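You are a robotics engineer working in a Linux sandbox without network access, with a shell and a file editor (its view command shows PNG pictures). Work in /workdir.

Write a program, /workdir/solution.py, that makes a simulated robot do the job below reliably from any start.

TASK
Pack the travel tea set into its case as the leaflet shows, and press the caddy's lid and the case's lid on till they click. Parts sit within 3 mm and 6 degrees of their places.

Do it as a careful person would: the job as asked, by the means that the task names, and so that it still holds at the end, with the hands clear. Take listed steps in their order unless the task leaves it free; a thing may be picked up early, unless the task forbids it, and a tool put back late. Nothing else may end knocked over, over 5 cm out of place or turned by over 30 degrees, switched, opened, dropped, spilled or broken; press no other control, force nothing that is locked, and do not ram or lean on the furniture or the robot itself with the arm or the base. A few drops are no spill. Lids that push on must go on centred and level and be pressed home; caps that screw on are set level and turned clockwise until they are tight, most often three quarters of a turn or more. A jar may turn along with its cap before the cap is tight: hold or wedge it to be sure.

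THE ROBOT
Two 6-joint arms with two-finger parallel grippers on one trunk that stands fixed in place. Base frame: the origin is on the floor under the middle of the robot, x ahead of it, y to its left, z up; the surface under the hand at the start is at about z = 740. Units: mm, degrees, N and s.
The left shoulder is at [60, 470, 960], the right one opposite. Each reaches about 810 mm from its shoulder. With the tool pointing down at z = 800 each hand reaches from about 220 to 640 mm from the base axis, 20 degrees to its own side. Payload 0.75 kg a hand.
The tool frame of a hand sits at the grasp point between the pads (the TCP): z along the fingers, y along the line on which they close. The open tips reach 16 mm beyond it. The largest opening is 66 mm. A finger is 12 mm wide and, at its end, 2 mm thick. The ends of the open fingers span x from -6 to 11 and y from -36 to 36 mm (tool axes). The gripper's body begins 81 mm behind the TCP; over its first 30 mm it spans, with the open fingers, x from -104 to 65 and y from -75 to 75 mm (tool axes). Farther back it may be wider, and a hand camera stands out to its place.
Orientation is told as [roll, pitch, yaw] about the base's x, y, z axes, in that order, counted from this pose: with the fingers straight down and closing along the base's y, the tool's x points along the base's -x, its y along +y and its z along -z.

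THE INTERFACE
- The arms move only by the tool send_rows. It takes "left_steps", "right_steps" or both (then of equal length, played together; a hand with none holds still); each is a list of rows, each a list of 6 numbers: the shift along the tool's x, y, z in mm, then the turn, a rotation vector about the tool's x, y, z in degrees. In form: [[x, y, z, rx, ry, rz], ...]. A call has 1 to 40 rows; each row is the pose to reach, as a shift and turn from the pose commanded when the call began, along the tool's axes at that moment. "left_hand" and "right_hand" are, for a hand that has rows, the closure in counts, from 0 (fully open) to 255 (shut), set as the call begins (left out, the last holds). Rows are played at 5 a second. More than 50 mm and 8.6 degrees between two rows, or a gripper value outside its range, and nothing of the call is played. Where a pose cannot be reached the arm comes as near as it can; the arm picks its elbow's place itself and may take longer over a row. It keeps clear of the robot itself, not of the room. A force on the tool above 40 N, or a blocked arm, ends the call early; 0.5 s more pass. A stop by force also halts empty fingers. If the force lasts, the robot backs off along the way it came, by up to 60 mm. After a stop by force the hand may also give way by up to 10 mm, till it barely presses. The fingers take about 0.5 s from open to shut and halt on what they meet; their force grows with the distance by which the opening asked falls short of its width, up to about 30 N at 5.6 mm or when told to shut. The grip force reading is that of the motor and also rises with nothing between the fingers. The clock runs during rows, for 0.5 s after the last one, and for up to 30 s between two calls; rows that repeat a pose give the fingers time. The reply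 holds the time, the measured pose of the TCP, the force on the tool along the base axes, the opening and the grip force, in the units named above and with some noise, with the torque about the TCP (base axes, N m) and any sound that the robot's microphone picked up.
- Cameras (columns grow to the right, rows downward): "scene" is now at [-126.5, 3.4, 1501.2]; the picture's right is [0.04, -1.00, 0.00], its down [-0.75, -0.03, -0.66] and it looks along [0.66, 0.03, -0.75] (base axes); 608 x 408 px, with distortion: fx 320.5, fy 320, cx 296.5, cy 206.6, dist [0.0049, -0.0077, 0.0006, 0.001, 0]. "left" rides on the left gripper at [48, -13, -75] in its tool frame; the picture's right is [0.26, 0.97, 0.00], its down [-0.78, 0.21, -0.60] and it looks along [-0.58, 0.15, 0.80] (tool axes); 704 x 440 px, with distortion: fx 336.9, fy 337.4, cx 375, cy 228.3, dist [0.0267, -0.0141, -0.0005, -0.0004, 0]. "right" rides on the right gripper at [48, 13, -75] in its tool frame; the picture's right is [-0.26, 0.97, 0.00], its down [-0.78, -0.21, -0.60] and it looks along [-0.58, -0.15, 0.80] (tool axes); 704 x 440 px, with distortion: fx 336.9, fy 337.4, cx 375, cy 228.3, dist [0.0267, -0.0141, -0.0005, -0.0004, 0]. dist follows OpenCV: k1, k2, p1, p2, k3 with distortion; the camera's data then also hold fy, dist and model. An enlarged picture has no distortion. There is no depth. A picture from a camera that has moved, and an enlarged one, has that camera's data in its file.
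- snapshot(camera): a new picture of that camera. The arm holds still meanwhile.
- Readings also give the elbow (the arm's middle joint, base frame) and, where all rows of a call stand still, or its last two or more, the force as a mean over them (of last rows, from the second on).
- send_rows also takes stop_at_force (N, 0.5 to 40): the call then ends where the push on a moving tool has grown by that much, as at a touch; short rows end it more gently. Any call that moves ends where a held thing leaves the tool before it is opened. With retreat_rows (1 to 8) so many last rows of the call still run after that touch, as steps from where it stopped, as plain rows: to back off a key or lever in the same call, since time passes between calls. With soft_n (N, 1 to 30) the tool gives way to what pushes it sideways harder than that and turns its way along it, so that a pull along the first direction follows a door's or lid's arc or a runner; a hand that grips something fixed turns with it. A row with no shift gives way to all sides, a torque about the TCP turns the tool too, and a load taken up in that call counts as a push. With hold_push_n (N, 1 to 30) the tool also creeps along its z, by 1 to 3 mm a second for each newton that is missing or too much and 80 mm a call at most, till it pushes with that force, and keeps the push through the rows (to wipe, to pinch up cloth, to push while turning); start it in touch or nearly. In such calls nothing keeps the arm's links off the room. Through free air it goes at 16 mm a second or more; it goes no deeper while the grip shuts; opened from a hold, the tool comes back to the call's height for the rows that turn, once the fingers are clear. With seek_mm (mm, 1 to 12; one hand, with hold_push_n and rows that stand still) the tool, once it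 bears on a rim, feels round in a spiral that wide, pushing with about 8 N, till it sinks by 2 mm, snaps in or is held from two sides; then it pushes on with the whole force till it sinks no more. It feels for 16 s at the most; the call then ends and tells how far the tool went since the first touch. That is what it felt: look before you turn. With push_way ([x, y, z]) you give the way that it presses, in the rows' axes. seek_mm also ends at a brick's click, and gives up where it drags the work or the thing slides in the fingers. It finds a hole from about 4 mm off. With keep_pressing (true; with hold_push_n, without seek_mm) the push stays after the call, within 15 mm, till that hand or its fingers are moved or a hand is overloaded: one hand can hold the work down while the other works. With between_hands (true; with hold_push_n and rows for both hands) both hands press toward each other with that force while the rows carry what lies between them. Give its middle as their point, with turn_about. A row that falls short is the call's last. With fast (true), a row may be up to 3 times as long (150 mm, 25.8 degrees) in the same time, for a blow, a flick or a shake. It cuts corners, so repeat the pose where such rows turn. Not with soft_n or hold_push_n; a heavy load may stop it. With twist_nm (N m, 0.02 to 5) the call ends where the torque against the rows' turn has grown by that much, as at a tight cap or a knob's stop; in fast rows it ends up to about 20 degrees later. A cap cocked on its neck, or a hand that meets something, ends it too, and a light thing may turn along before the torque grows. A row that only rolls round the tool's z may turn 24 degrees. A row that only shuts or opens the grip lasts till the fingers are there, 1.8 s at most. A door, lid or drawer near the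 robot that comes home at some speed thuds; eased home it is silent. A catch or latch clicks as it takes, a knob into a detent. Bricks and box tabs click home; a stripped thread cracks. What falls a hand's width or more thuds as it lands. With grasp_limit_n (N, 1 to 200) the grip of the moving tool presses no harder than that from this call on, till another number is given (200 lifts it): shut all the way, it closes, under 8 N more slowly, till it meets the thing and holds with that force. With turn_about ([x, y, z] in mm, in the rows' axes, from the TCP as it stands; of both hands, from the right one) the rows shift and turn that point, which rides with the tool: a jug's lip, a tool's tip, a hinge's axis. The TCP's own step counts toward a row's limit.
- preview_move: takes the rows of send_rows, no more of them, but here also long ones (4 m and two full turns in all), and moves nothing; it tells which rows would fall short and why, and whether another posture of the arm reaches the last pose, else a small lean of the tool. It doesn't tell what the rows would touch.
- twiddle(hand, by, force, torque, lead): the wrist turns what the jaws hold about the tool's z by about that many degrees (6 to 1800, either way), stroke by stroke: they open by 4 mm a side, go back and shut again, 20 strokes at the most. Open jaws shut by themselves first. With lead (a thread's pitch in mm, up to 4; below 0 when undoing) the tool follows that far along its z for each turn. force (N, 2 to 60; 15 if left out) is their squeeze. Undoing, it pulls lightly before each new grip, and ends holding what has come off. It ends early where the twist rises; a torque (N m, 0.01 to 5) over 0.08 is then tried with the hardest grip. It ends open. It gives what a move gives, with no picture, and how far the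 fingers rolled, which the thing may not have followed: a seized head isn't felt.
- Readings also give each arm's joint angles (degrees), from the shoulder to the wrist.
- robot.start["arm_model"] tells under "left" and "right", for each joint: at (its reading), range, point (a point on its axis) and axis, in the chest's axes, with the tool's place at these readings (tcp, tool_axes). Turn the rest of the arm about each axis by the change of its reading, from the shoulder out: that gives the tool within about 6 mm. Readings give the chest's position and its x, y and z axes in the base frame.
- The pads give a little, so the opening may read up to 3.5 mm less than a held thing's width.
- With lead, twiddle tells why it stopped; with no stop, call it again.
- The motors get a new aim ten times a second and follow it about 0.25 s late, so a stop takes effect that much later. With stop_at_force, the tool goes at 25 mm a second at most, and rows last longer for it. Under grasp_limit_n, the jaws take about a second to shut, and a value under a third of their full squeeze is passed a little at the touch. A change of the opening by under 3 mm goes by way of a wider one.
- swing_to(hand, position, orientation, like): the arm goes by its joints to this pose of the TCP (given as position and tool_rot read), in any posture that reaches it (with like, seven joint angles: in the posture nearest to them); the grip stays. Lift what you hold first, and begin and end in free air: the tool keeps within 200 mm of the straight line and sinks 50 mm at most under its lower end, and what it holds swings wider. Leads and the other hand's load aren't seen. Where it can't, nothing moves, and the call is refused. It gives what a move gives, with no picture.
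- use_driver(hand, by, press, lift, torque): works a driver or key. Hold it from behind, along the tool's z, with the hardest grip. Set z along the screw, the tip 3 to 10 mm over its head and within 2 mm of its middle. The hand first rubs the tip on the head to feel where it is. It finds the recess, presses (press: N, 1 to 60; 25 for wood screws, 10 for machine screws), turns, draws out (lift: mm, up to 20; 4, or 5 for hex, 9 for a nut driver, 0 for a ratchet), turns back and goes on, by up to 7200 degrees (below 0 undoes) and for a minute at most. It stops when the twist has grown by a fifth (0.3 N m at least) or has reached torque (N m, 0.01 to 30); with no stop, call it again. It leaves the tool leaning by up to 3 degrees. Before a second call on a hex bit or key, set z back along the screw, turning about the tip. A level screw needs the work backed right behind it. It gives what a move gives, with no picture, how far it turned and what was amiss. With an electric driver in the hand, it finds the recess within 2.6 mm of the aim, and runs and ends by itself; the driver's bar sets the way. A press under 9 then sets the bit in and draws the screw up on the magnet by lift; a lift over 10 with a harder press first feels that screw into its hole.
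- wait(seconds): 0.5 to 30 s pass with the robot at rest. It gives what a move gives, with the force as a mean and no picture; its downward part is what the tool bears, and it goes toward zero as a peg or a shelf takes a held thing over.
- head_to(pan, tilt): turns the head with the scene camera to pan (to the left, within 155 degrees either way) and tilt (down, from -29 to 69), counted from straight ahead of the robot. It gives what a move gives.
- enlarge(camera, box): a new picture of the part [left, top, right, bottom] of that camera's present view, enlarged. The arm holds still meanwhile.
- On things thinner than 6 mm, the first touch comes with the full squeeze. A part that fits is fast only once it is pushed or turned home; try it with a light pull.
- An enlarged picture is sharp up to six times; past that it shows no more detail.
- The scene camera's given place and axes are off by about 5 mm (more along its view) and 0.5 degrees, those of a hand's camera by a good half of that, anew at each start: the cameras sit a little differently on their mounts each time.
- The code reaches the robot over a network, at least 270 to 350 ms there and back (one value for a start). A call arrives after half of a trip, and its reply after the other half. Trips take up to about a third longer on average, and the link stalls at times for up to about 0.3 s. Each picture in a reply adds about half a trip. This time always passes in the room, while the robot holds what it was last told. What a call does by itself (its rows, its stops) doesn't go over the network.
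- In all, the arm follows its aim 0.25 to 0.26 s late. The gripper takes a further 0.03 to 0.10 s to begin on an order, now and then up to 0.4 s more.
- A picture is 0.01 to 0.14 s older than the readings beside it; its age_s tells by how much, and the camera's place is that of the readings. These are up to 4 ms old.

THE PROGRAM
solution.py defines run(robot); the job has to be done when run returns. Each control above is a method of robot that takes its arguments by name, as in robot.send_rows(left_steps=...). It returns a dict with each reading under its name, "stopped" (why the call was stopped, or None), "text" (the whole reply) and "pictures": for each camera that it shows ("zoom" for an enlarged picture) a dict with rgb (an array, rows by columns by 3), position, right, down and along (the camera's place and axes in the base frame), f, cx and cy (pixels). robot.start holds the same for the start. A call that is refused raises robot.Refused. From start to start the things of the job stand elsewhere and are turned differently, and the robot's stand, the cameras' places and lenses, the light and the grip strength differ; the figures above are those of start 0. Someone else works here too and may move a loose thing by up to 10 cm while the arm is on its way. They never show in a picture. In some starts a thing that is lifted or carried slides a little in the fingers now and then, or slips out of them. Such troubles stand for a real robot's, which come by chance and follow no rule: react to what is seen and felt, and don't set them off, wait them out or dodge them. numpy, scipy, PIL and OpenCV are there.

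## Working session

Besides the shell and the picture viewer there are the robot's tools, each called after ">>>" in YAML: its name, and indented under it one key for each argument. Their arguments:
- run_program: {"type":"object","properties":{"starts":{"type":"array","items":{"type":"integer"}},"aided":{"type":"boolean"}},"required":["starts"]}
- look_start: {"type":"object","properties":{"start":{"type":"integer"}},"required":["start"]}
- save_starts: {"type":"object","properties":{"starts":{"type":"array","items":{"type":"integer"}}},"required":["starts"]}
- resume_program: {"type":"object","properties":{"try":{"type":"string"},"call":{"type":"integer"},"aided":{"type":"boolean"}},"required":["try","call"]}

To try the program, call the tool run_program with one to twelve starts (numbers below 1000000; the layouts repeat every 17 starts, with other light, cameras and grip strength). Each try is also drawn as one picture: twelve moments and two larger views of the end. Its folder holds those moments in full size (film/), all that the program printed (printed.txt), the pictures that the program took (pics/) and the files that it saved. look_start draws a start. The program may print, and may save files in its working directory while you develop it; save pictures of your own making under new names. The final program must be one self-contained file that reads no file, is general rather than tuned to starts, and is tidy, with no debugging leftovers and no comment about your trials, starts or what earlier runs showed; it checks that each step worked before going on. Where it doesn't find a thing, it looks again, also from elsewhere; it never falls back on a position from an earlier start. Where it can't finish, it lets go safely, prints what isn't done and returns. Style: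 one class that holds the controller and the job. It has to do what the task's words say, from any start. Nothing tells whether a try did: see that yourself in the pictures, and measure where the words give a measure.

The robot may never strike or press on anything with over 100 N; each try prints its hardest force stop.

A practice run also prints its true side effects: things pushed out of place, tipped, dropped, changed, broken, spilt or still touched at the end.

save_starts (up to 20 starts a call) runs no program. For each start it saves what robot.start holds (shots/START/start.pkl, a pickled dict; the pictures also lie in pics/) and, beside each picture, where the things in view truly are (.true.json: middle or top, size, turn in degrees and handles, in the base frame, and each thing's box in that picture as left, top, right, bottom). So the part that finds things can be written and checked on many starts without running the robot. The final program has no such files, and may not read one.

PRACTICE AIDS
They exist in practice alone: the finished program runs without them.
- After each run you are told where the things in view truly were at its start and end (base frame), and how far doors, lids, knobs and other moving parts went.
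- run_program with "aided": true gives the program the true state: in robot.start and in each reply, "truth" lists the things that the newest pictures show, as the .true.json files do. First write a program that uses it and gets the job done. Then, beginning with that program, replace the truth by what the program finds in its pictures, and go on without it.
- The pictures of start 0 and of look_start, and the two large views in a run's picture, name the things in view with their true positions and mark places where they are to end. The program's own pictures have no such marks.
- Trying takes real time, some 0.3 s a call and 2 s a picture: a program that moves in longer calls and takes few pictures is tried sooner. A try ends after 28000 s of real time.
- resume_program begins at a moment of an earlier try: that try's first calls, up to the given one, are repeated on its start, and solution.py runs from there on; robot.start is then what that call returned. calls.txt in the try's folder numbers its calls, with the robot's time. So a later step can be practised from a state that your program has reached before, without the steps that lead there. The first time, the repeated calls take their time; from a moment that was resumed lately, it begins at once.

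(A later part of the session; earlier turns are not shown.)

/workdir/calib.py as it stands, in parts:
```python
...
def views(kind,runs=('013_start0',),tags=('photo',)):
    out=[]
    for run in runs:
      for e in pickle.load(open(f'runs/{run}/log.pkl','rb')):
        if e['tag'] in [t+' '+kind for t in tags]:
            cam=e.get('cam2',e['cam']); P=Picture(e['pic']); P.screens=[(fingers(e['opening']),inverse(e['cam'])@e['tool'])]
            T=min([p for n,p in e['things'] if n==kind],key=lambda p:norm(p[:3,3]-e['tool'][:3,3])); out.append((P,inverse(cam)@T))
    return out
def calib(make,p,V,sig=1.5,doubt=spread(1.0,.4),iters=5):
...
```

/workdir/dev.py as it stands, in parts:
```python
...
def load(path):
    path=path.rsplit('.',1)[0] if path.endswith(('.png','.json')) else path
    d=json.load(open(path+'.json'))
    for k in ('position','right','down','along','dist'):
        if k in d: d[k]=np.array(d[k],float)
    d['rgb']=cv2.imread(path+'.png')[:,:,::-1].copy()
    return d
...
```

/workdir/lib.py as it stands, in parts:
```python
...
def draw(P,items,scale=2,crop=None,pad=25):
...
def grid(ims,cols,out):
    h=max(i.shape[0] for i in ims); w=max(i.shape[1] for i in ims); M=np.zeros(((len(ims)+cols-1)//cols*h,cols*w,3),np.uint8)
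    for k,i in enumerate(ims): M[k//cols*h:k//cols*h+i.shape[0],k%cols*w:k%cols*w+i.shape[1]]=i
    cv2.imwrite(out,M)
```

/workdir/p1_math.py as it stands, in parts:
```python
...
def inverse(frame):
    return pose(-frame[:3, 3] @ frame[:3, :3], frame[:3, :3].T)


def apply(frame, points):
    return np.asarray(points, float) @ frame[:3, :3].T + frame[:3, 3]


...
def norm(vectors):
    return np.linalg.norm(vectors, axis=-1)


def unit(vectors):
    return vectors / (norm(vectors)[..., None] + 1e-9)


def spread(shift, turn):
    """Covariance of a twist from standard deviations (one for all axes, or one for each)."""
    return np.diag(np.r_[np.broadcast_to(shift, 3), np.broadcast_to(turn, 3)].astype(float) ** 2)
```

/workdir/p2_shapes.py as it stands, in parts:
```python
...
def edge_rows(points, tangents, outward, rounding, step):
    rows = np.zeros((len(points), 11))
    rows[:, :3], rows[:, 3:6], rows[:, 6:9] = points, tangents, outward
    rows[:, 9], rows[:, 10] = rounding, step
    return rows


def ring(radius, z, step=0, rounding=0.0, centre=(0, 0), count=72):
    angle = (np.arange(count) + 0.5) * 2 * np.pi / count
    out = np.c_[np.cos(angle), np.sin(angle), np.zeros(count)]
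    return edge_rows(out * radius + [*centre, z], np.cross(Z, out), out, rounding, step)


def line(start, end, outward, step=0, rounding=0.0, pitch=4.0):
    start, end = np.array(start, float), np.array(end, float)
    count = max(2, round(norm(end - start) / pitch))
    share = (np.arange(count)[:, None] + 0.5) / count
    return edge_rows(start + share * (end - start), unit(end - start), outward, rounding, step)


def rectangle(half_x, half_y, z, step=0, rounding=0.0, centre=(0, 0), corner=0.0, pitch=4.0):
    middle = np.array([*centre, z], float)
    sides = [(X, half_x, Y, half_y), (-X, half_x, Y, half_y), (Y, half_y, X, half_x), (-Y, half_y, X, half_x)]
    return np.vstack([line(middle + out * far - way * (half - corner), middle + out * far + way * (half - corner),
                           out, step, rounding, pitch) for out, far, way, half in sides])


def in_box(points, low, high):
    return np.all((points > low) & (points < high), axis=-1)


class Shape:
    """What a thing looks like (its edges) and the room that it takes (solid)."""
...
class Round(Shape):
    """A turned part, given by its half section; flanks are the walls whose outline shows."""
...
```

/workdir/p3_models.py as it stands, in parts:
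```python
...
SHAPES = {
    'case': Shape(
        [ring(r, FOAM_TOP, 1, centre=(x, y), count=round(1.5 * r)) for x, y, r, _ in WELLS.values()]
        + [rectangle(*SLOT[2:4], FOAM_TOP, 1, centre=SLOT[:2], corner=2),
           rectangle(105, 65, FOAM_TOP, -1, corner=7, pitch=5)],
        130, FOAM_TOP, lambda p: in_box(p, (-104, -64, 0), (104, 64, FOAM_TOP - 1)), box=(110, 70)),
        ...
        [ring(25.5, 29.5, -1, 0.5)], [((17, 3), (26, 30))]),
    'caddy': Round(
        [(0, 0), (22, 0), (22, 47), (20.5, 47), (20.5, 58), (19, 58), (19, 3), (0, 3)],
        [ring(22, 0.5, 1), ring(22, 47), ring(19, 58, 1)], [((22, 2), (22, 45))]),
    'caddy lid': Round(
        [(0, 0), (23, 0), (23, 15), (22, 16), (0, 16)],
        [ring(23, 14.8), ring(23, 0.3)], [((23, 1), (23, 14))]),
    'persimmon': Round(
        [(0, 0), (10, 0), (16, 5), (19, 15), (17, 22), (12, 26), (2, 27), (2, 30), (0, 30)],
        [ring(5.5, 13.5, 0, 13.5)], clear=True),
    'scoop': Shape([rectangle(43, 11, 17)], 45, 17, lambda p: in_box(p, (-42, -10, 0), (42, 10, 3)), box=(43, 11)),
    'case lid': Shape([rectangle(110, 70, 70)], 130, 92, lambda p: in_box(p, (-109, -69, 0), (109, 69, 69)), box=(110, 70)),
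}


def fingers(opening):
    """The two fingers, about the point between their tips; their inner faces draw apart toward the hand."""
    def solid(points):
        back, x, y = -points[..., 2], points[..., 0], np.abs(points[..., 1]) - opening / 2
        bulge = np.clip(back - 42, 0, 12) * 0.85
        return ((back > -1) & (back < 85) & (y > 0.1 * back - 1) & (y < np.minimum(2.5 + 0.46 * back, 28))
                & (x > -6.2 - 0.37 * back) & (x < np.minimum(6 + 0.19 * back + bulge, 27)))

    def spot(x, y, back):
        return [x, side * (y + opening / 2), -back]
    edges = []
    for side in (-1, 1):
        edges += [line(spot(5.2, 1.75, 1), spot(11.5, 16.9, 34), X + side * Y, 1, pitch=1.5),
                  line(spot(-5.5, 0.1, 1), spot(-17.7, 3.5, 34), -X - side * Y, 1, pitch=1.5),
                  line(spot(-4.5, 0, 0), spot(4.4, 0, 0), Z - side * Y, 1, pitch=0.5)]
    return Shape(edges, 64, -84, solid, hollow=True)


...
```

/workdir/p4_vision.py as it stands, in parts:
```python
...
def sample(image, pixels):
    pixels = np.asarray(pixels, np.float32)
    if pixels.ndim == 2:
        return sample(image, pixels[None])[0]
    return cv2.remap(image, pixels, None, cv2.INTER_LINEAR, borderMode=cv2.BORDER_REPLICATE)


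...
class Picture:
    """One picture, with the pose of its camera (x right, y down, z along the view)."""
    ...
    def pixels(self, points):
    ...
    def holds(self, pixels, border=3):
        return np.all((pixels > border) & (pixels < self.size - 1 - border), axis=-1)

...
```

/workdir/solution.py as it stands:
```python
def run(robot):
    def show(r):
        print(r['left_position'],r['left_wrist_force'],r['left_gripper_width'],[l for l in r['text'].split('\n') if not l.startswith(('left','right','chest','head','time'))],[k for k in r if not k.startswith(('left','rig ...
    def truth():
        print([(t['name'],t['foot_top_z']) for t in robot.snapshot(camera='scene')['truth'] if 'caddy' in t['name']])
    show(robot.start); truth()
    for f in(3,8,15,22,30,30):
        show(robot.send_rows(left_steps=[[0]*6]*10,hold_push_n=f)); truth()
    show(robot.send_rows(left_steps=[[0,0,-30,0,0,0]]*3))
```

View /workdir/v/a.png

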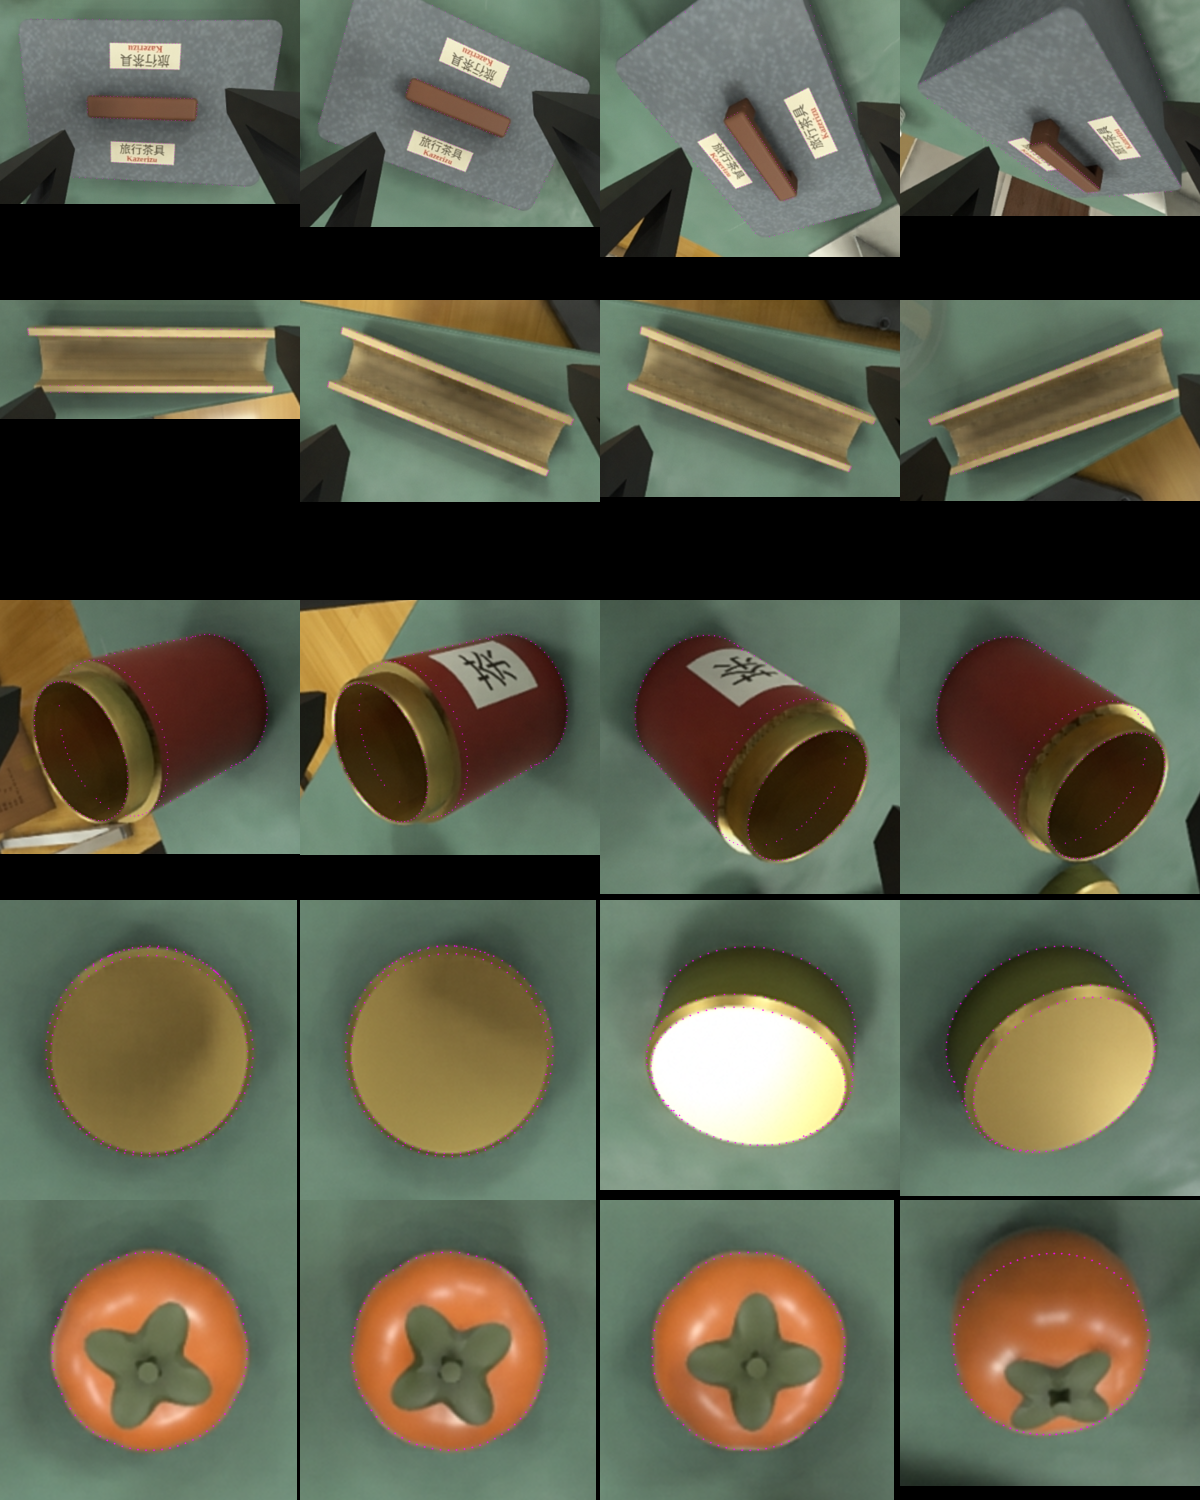

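```bash
cd /workdir && python - <<'E'
s=open('p3_models.py').read()
i=s.index("    'caddy': Round("); j=s.index("def fingers(")
s=s[:i]+'''    'caddy': Round(
        [(0, 0), (22, 0), (22, 47), (19.3, 47), (19.3, 57.5), (0, 57.5)],
        [ring(22.1, 0.4, 1), ring(21.9, 47), ring(18.6, 57.8, 1)], [((22.1, 2), (22.1, 44))]),
    'caddy lid': Round(
        [(0, 0), (22.4, 0), (22.4, 14.5), (21, 16), (0, 16)],
        [ring(20.9, 16.2), ring(22.3, 14.4), ring(22.3, 0.3)], [((22.3, 1), (22.3, 14))]),
    'persimmon': Fruit(18.8, 30, ring(7.8, 14.2, 0, 11), 2.8),
    'scoop': Shape(
        [line((-42, y, 17), (42, y, 17), Y * way, -1, pitch=3) for y, way in ((11, 1), (8.5, -1), (-8.5, 1), (-11, -1))]
        + [line((x, y - 1, 17), (x, y + 1, 17), X * np.sign(x), -1, pitch=0.5) for x in (-43, 43) for y in (-9.75, 9.75)]
        + [trough_end(x, radius) for x in (-43, 43) for radius in (8.5, 11)],
        45, 17, lambda p: (in_box(p, (-42.7, -11, 0), (42.7, 11, 16.7))
                           & (np.abs(np.hypot(p[..., 1], np.minimum(p[..., 2] - 11, 0)) - 9.75) < 1)), box=(43, 11)),
    'case lid': Shape(
        [rectangle(109.7, 69.7, 68.6, corner=9, pitch=7), rectangle(110, 70, 0.3, corner=9, pitch=8),
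         rectangle(43, 6.8, 90.2, 0, 2, corner=1, pitch=3)]
        + [rectangle(30.2, 10.2, 68.6, -1, centre=(0, y), corner=1, pitch=2.5) for y in (-42.1, 42.1)],
        130, 92, lambda p: in_box(p, (-109, -69, 0), (109, 69, 67.8)) | in_box(p, (-44, -8, 0), (44, 8, 91)), box=(110, 70)),
}


'''+s[j:]
open('p3_models.py','w').write(s)
s=open('p2_shapes.py').read()
s=s.replace('''def in_box(''','''def trough_end(x, radius):
    """The U at the end of the scoop's trough."""
    angle = np.linspace(0, np.pi, 14)
    out = np.c_[np.zeros(14), np.cos(angle), -np.sin(angle)]
    return edge_rows(out * radius + [x, 0, 11], np.cross(X, out), out, 0, 0)


def in_box(''')
s=s.rstrip('\n')+'''


class Fruit(Shape):
    """A plump thing: its outline runs lower on the side that faces the eye."""

    def __init__(self, radius, height, outline, slant):
        super().__init__([outline], radius, height, lambda p: norm(p - Z * height / 2) < height / 2, hollow=True)
        self.slant = slant

    def edges(self, eye):
        rows = self.fixed_edges.copy()
        facing = np.sum(unit(eye - rows[:, :3]) * rows[:, 6:9], axis=1)
        rows[:, 2] -= self.slant * np.clip(4 * facing, -1, 1)
        return rows
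'''
open('p2_shapes.py','w').write(s)
E
cat > t9.py <<'E'
from calib import *
ims=[]
def pers(r,z,q,h): return Fruit(19,30,ring(r,z,0,q),h)
ims+=calib(pers,dict(r=7.8,z=14.2,q=11,h=2.8),views('persimmon',('013_start0','010_start8','011_start8'),('photo','far','near')),sig=3)[3:7]
for k,runs,tags in(('scoop',('013_start0','010_start8'),('photo','near','held','close')),('case lid',('011_start8',),('far','near','held','close')),('caddy',('013_start0',),('photo',))):
    o=[]
    for P,F in views(k,runs,tags):
        f=P.fit(SHAPES[k],F,spread(1.5,.7)); print(k,round(f.score,2),f.seen,gap(F,f.frame),np.sqrt(np.diag(np.linalg.inv(f.information+np.linalg.inv(spread(5,5)))))); o.append(draw(P,[(SHAPES[k],f.frame,(255,0,255))],2,400))
    ims+=o[-4:]
grid(ims[:12],4,'v/a.png')
E
OMP_NUM_THREADS=1 python t9.py
```

```text
{'r': '7.1±1.1', 'z': '14.9±0.7', 'q': '11.8±1.1', 'h': '3.2±0.4'} score [0.72 0.73 0.74 0.75 0.75 0.67 0.72 0.77 0.68 0.75 0.62]
scoop 0.77 142 [-1.07 -0.28 -0.96 -0.17 -0.25  0.4 ] [0.12 0.31 0.38 1.29 0.83 0.19]
scoop 0.75 161 [ 0.61  0.51 -0.81  0.01  0.1   0.43] [0.12 0.26 0.3  0.98 0.78 0.15]
scoop 0.72 151 [ 0.61  0.55 -0.36  0.11  0.04  0.42] [0.16 0.24 0.34 1.12 0.69 0.18]
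scoop 0.8 148 [-1.33 -0.28 -0.42  0.02 -0.24  0.54] [0.17 0.61 0.35 1.85 0.93 0.52]
scoop 0.79 155 [-0.84 -0.59 -0.44  0.04 -0.05  0.57] [0.09 0.3  0.32 1.16 0.67 0.21]
scoop 0.79 149 [ 0.52  1.04  0.63  0.35 -0.2   0.51] [0.11 0.08 0.36 0.38 0.57 0.14]
scoop 0.8 131 [-0.24  0.2  -0.45  0.18  0.18  0.  ] [0.29 0.28 0.72 0.69 0.68 0.8 ]
scoop 0.71 130 [-0.72 -0.49 -0.58  0.21 -0.11  0.19] [0.22 0.09 0.29 0.39 0.45 0.6 ]
scoop 0.64 130 [-0.03  0.01 -0.4   0.3  -0.04 -0.11] [0.22 0.12 0.3  0.39 0.46 0.61]
case lid 0.45 205 [-4.83 -4.73  2.61  0.9   0.35  0.29] [0.35 0.37 1.28 0.8  0.41 0.18]
case lid 0.64 202 [ 1.14  2.85 -0.61  0.09 -0.2   0.15] [0.1  0.06 0.2  0.1  0.11 0.08]
case lid 0.65 155 [ 1.41  2.55 -0.43 -0.22 -0.25  0.16] [0.11 0.09 0.26 0.14 0.12 0.08]
case lid 0.59 154 [ 1.35  2.76  1.49 -1.07 -0.25  1.21] [0.15 0.15 0.36 0.22 0.13 0.1 ]
caddy 0.63 176 [-4.47 -0.57 -1.71  0.31  0.01 -0.31] [0.09 0.11 0.19 3.29 1.96 3.22]
caddy 0.63 176 [-0.24 -0.63 -1.87  0.5   0.5  -0.2 ] [0.09 0.11 0.2  3.29 2.02 3.19]
caddy 0.61 176 [ 0.66 -1.22  0.33 -0.14 -0.14 -0.26] [0.1  0.11 0.2  2.68 3.   2.98]
caddy 0.65 176 [ 0.13 -0.77  1.3   0.   -0.14 -0.13] [0.1  0.11 0.21 2.7  2.91 3.04]
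caddy 0.64 176 [ 0.07 -0.96  0.74 -0.06 -0.11 -0.17] [0.1  0.11 0.2  2.72 2.95 2.98]
```

View /workdir/v/a.png

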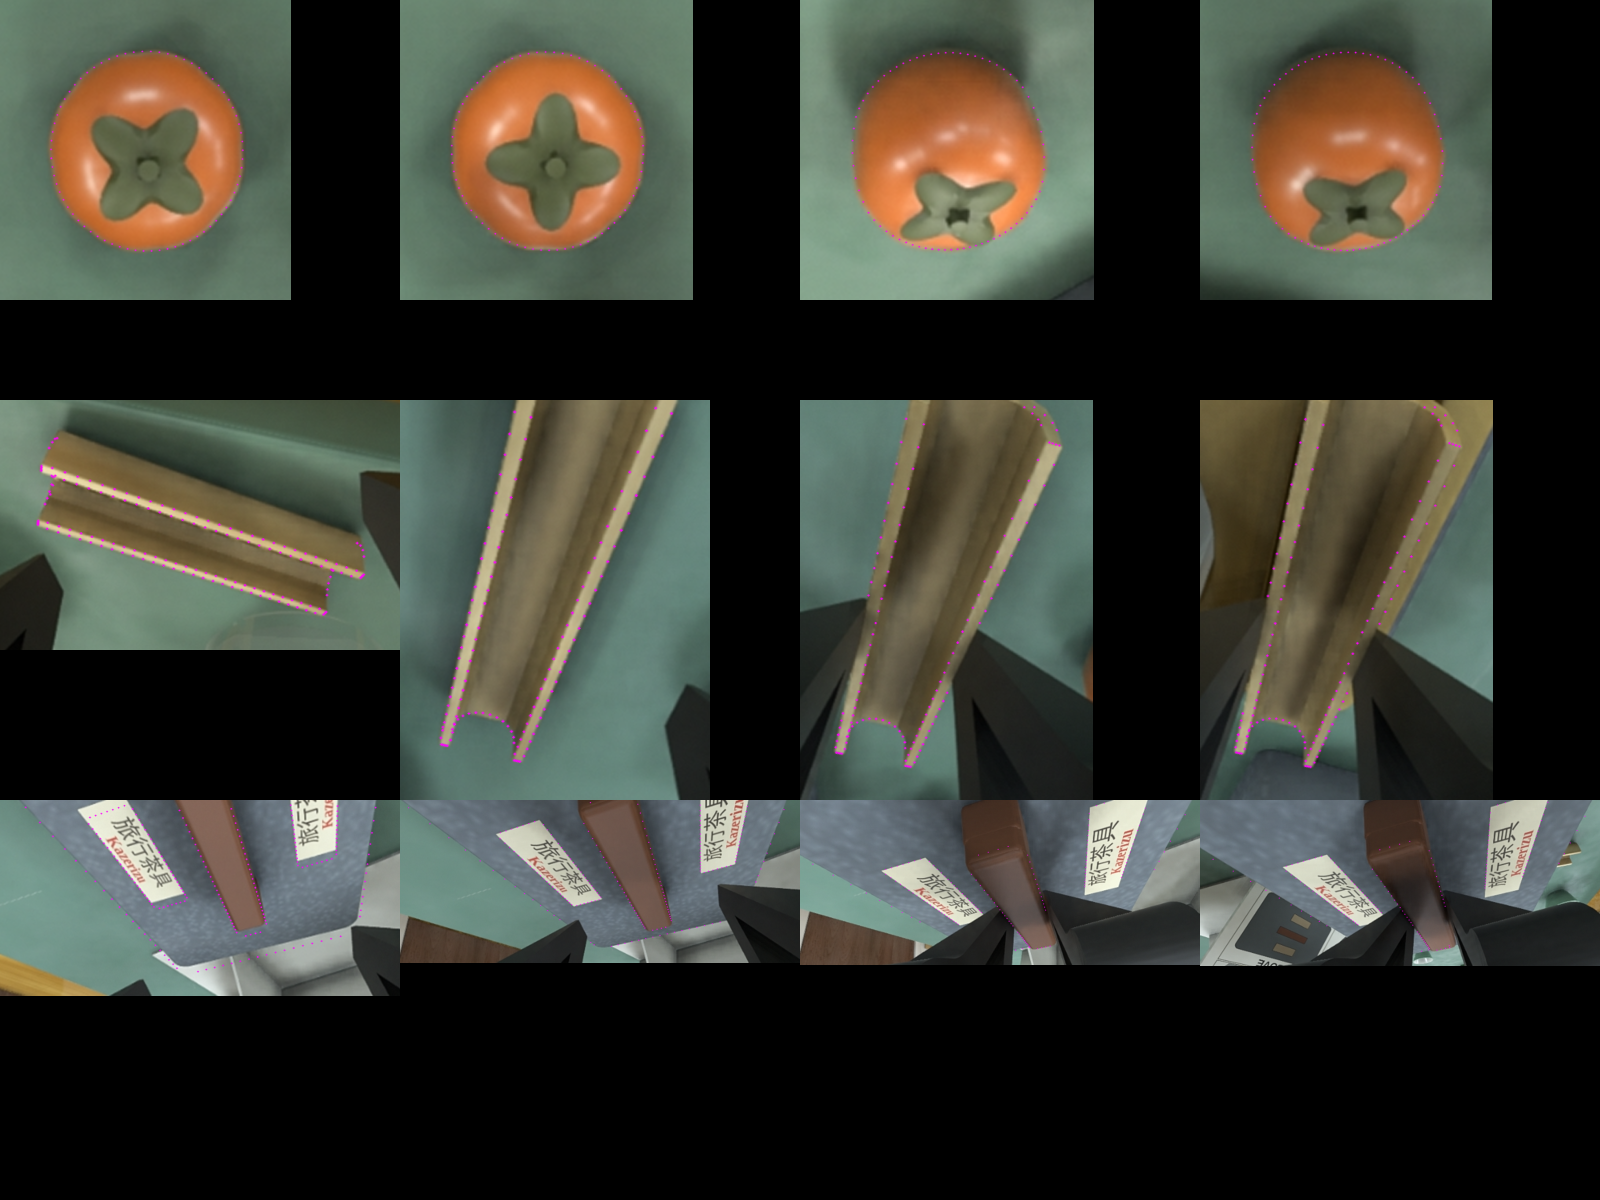

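```bash
cd /workdir && sed -i 's/Fruit(18.8, 30, ring(7.8, 14.2, 0, 11), 2.8)/Fruit(18.9, 30, ring(7.2, 14.7, 0, 11.7), 3.2)/' p3_models.py
cat > t9.py <<'E'
from lib import *
ims=[]
for s in(0,5,8):
    L=pickle.load(open(f'runs/004_start{s}/log.pkl','rb')); E=[e for e in L if e.get('what')=='zoomscene'][:3]
    acc=np.zeros((300,800,3),np.uint8); xs,ys=np.meshgrid(800-np.arange(300)*2.0,800-np.arange(800)*2.0,indexing='ij'); G=np.stack([xs,ys,xs*0+740],-1)
    for e in E:
        P=Picture(e['pic']); px=P.pixels(apply(inverse(P.camera),G)); m=P.holds(px); acc[m]=sample(P.rgb,px)[m][:,::-1]
    if s==0: print(P.size,P.focal,P.centre,P.camera[:3,3])
    ims.append(cv2.resize(acc,None,fx=1.4,fy=1.4))
grid(ims,1,'v/a.png')
E
OMP_NUM_THREADS=1 python t9.py
```

```text
[608 410] [1012.2 1012.2] [-90. 202.] [-129.6    0.2 1496.7]
```

View /workdir/v/a.png

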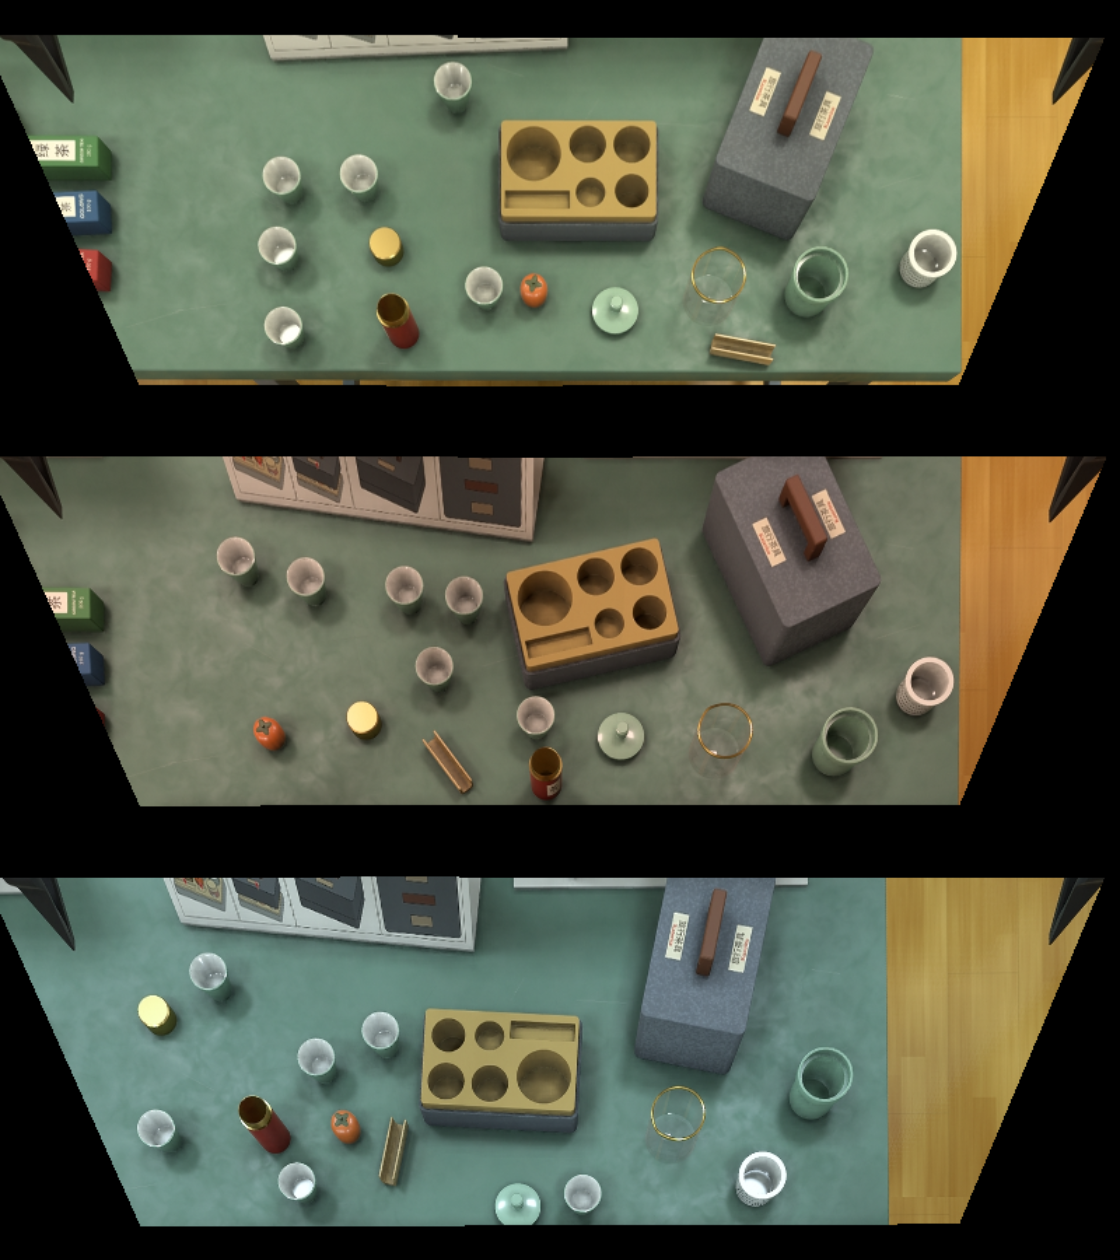

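```bash
cd /workdir && wc -l p*.py e*.py lib.py fake.py && cat p1_math.py p2_shapes.py
```

```text
   95 p1_math.py
  117 p2_shapes.py
   73 p3_models.py
  155 p4_vision.py
  231 p5_world.py
  178 p6_job.py
    4 e0.py
   34 e1.py
   16 e2.py
  107 e3.py
   94 e3b.py
   42 e4.py
   28 exp.py
   20 lib.py
   26 fake.py
 1220 total
"""Packs the travel tea set into its case, in the order of the leaflet.

Lengths are in mm and angles in degrees. A pose is a 4 x 4 matrix in the base frame; a part's
own frame lies in the middle of its underside, with z up.
"""
from collections import namedtuple
from itertools import takewhile

import cv2
import numpy as np
from scipy.linalg import block_diag
from scipy.spatial.transform import Rotation

X, Y, Z = np.eye(3)
RAD = np.pi / 180


# ---------------------------------------------------------------- poses

def rot(vector):
    return cv2.Rodrigues(np.asarray(vector, float) * RAD)[0]


def rotvec(matrix):
    return Rotation.from_matrix(matrix[:3, :3]).as_rotvec(degrees=True)


def pose(position=(0, 0, 0), rotation=np.eye(3)):
    result = np.eye(4)
    result[:3, :3], result[:3, 3] = rotation, position
    return result


def upright(x, y, z, yaw=0.0):
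    return pose((x, y, z), rot(Z * yaw))


def inverse(frame):
    return pose(-frame[:3, 3] @ frame[:3, :3], frame[:3, :3].T)


def apply(frame, points):
    return np.asarray(points, float) @ frame[:3, :3].T + frame[:3, 3]


def nudged(frame, twist):
    """The pose shifted, and turned about its own origin, along the outer axes."""
    return pose(frame[:3, 3] + twist[:3], rot(twist[3:]) @ frame[:3, :3])


def shifted(frame, shift):
    return pose(frame[:3, 3] + shift, frame[:3, :3])


def gap(start, end):
    """The twist with which nudged() takes start to end."""
    return np.r_[end[:3, 3] - start[:3, 3], rotvec(end[:3, :3] @ start[:3, :3].T)]


def lever(arm):
    """Takes a twist about one point to the same twist about a point that lies arm away."""
    result = np.eye(6)
    result[:3, 3:] = np.cross(np.eye(3), arm).T * RAD
    return result


def both(rotation):
    """Takes a twist from the axes of this rotation to the outer ones."""
    return np.kron(np.eye(2), rotation[:3, :3])


def yaw_of(frame):
    return np.arctan2(frame[1, 0], frame[0, 0]) / RAD


def tilt_of(frame):
    return np.arccos(np.clip(frame[2, 2], -1, 1)) / RAD


def wrapped(angle, period=360.0):
    return (angle + period / 2) % period - period / 2


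def norm(vectors):
    return np.linalg.norm(vectors, axis=-1)


def unit(vectors):
    return vectors / (norm(vectors)[..., None] + 1e-9)


def spread(shift, turn):
    """Covariance of a twist from standard deviations (one for all axes, or one for each)."""
    return np.diag(np.r_[np.broadcast_to(shift, 3), np.broadcast_to(turn, 3)].astype(float) ** 2)


# ---------------------------------------------------------------- shapes
# An edge is a set of rows: point (3), tangent (3), outward way (3), rounding radius, and the
# step in brightness going outward (1 brighter, -1 darker, 0 not known).

def edge_rows(points, tangents, outward, rounding, step):
    rows = np.zeros((len(points), 11))
    rows[:, :3], rows[:, 3:6], rows[:, 6:9] = points, tangents, outward
    rows[:, 9], rows[:, 10] = rounding, step
    return rows


def ring(radius, z, step=0, rounding=0.0, centre=(0, 0), count=72):
    angle = (np.arange(count) + 0.5) * 2 * np.pi / count
    out = np.c_[np.cos(angle), np.sin(angle), np.zeros(count)]
    return edge_rows(out * radius + [*centre, z], np.cross(Z, out), out, rounding, step)


def line(start, end, outward, step=0, rounding=0.0, pitch=4.0):
    start, end = np.array(start, float), np.array(end, float)
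    count = max(2, round(norm(end - start) / pitch))
    share = (np.arange(count)[:, None] + 0.5) / count
    return edge_rows(start + share * (end - start), unit(end - start), outward, rounding, step)


def rectangle(half_x, half_y, z, step=0, rounding=0.0, centre=(0, 0), corner=0.0, pitch=4.0):
    middle = np.array([*centre, z], float)
    sides = [(X, half_x, Y, half_y), (-X, half_x, Y, half_y), (Y, half_y, X, half_x), (-Y, half_y, X, half_x)]
    return np.vstack([line(middle + out * far - way * (half - corner), middle + out * far + way * (half - corner),
                           out, step, rounding, pitch) for out, far, way, half in sides])


def trough_end(x, radius):
    """The U at the end of the scoop's trough."""
    angle = np.linspace(0, np.pi, 14)
    out = np.c_[np.zeros(14), np.cos(angle), -np.sin(angle)]
    return edge_rows(out * radius + [x, 0, 11], np.cross(X, out), out, 0, 0)


def in_box(points, low, high):
    return np.all((points > low) & (points < high), axis=-1)


class Shape:
    """What a thing looks like (its edges) and the room that it takes (solid)."""

    def __init__(self, edges, radius, height, solid, box=(0, 0), hollow=False):
        self.fixed_edges = np.vstack(edges)
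        self.radius, self.height, self.solid = radius, height, solid
        self.box = np.array(box, float)   # half its length and width, unless it is round
        self.hollow = hollow              # whether it leaves all its own edges in sight

    def distance(self, points):
        """How far points lie outside its footprint."""
        if not self.box.any():
            return norm(points[..., :2]) - self.radius
        beyond = np.abs(points[..., :2]) - self.box
        return norm(np.maximum(beyond, 0)) + np.minimum(beyond.max(axis=-1), 0)

    def edges(self, eye):
        return self.fixed_edges

    def hides(self, points, eye, start=1.6):
        """Which of these points lie behind the thing, seen from the eye (all in its own frame)."""
        way = unit(eye - points)
        to_middle = Z * self.height / 2 - points
        ball = np.hypot(self.radius, self.height / 2)
        nearest = np.sum(to_middle * way, axis=1)
        hidden = np.zeros(len(points), bool)
        near = (norm(to_middle - nearest[:, None] * way) < ball) & (nearest > -ball)
        along = np.maximum(nearest[near] - ball, start)[:, None] + np.arange(0, 2 * ball, max(0.9, ball / 70))
        along = np.minimum(along, norm(eye - points[near])[:, None])
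        hidden[near] = self.solid(points[near, None] + along[..., None] * way[near, None]).any(axis=1)
        return hidden


class Round(Shape):
    """A turned part, given by its half section; flanks are the walls whose outline shows."""
    FINE = 4

    def __init__(self, section, rings, flanks=(), clear=False):
        self.section, self.flanks = np.array(section, float), flanks
        radius, height = self.section.max(axis=0)
        self.filled = np.zeros((int(height * self.FINE) + 4, int(radius * self.FINE) + 4), np.uint8)
        if not clear:
            cv2.fillPoly(self.filled, [np.int32(self.section * self.FINE + [0, 1])], 1)
            self.filled = cv2.erode(self.filled, np.ones((3, 3), np.uint8))
        super().__init__(rings, radius, height, self.within)

    def within(self, points):
        row = np.clip(points[..., 2] * self.FINE + 1, 0, len(self.filled) - 1).astype(int)
        column = np.minimum(np.hypot(points[..., 0], points[..., 1]) * self.FINE, self.filled.shape[1] - 1)
        return self.filled[row, column.astype(int)] > 0

    def edges(self, eye):
        rows = [self.fixed_edges]
        for (r0, z0), (r1, z1) in self.flanks:
            cosine = (r0 + (eye[2] - z0) * (r1 - r0) / (z1 - z0)) / (np.hypot(eye[0], eye[1]) + 1e-9)
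            for side in (-1, 1) if abs(cosine) < 0.9 else ():
                angle = np.arctan2(eye[1], eye[0]) + side * np.arccos(cosine)
                out = np.array([np.cos(angle), np.sin(angle), 0])
                rows.append(line(out * r0 + Z * z0, out * r1 + Z * z1, out, pitch=3.0))
        return np.vstack(rows)


class Fruit(Shape):
    """A plump thing: its outline runs lower on the side that faces the eye."""

    def __init__(self, radius, height, outline, slant):
        super().__init__([outline], radius, height, lambda p: norm(p - Z * height / 2) < height / 2, hollow=True)
        self.slant = slant

    def edges(self, eye):
        rows = self.fixed_edges.copy()
        facing = np.sum(unit(eye - rows[:, :3]) * rows[:, 6:9], axis=1)
        rows[:, 2] -= self.slant * np.clip(4 * facing, -1, 1)
        return rows
```

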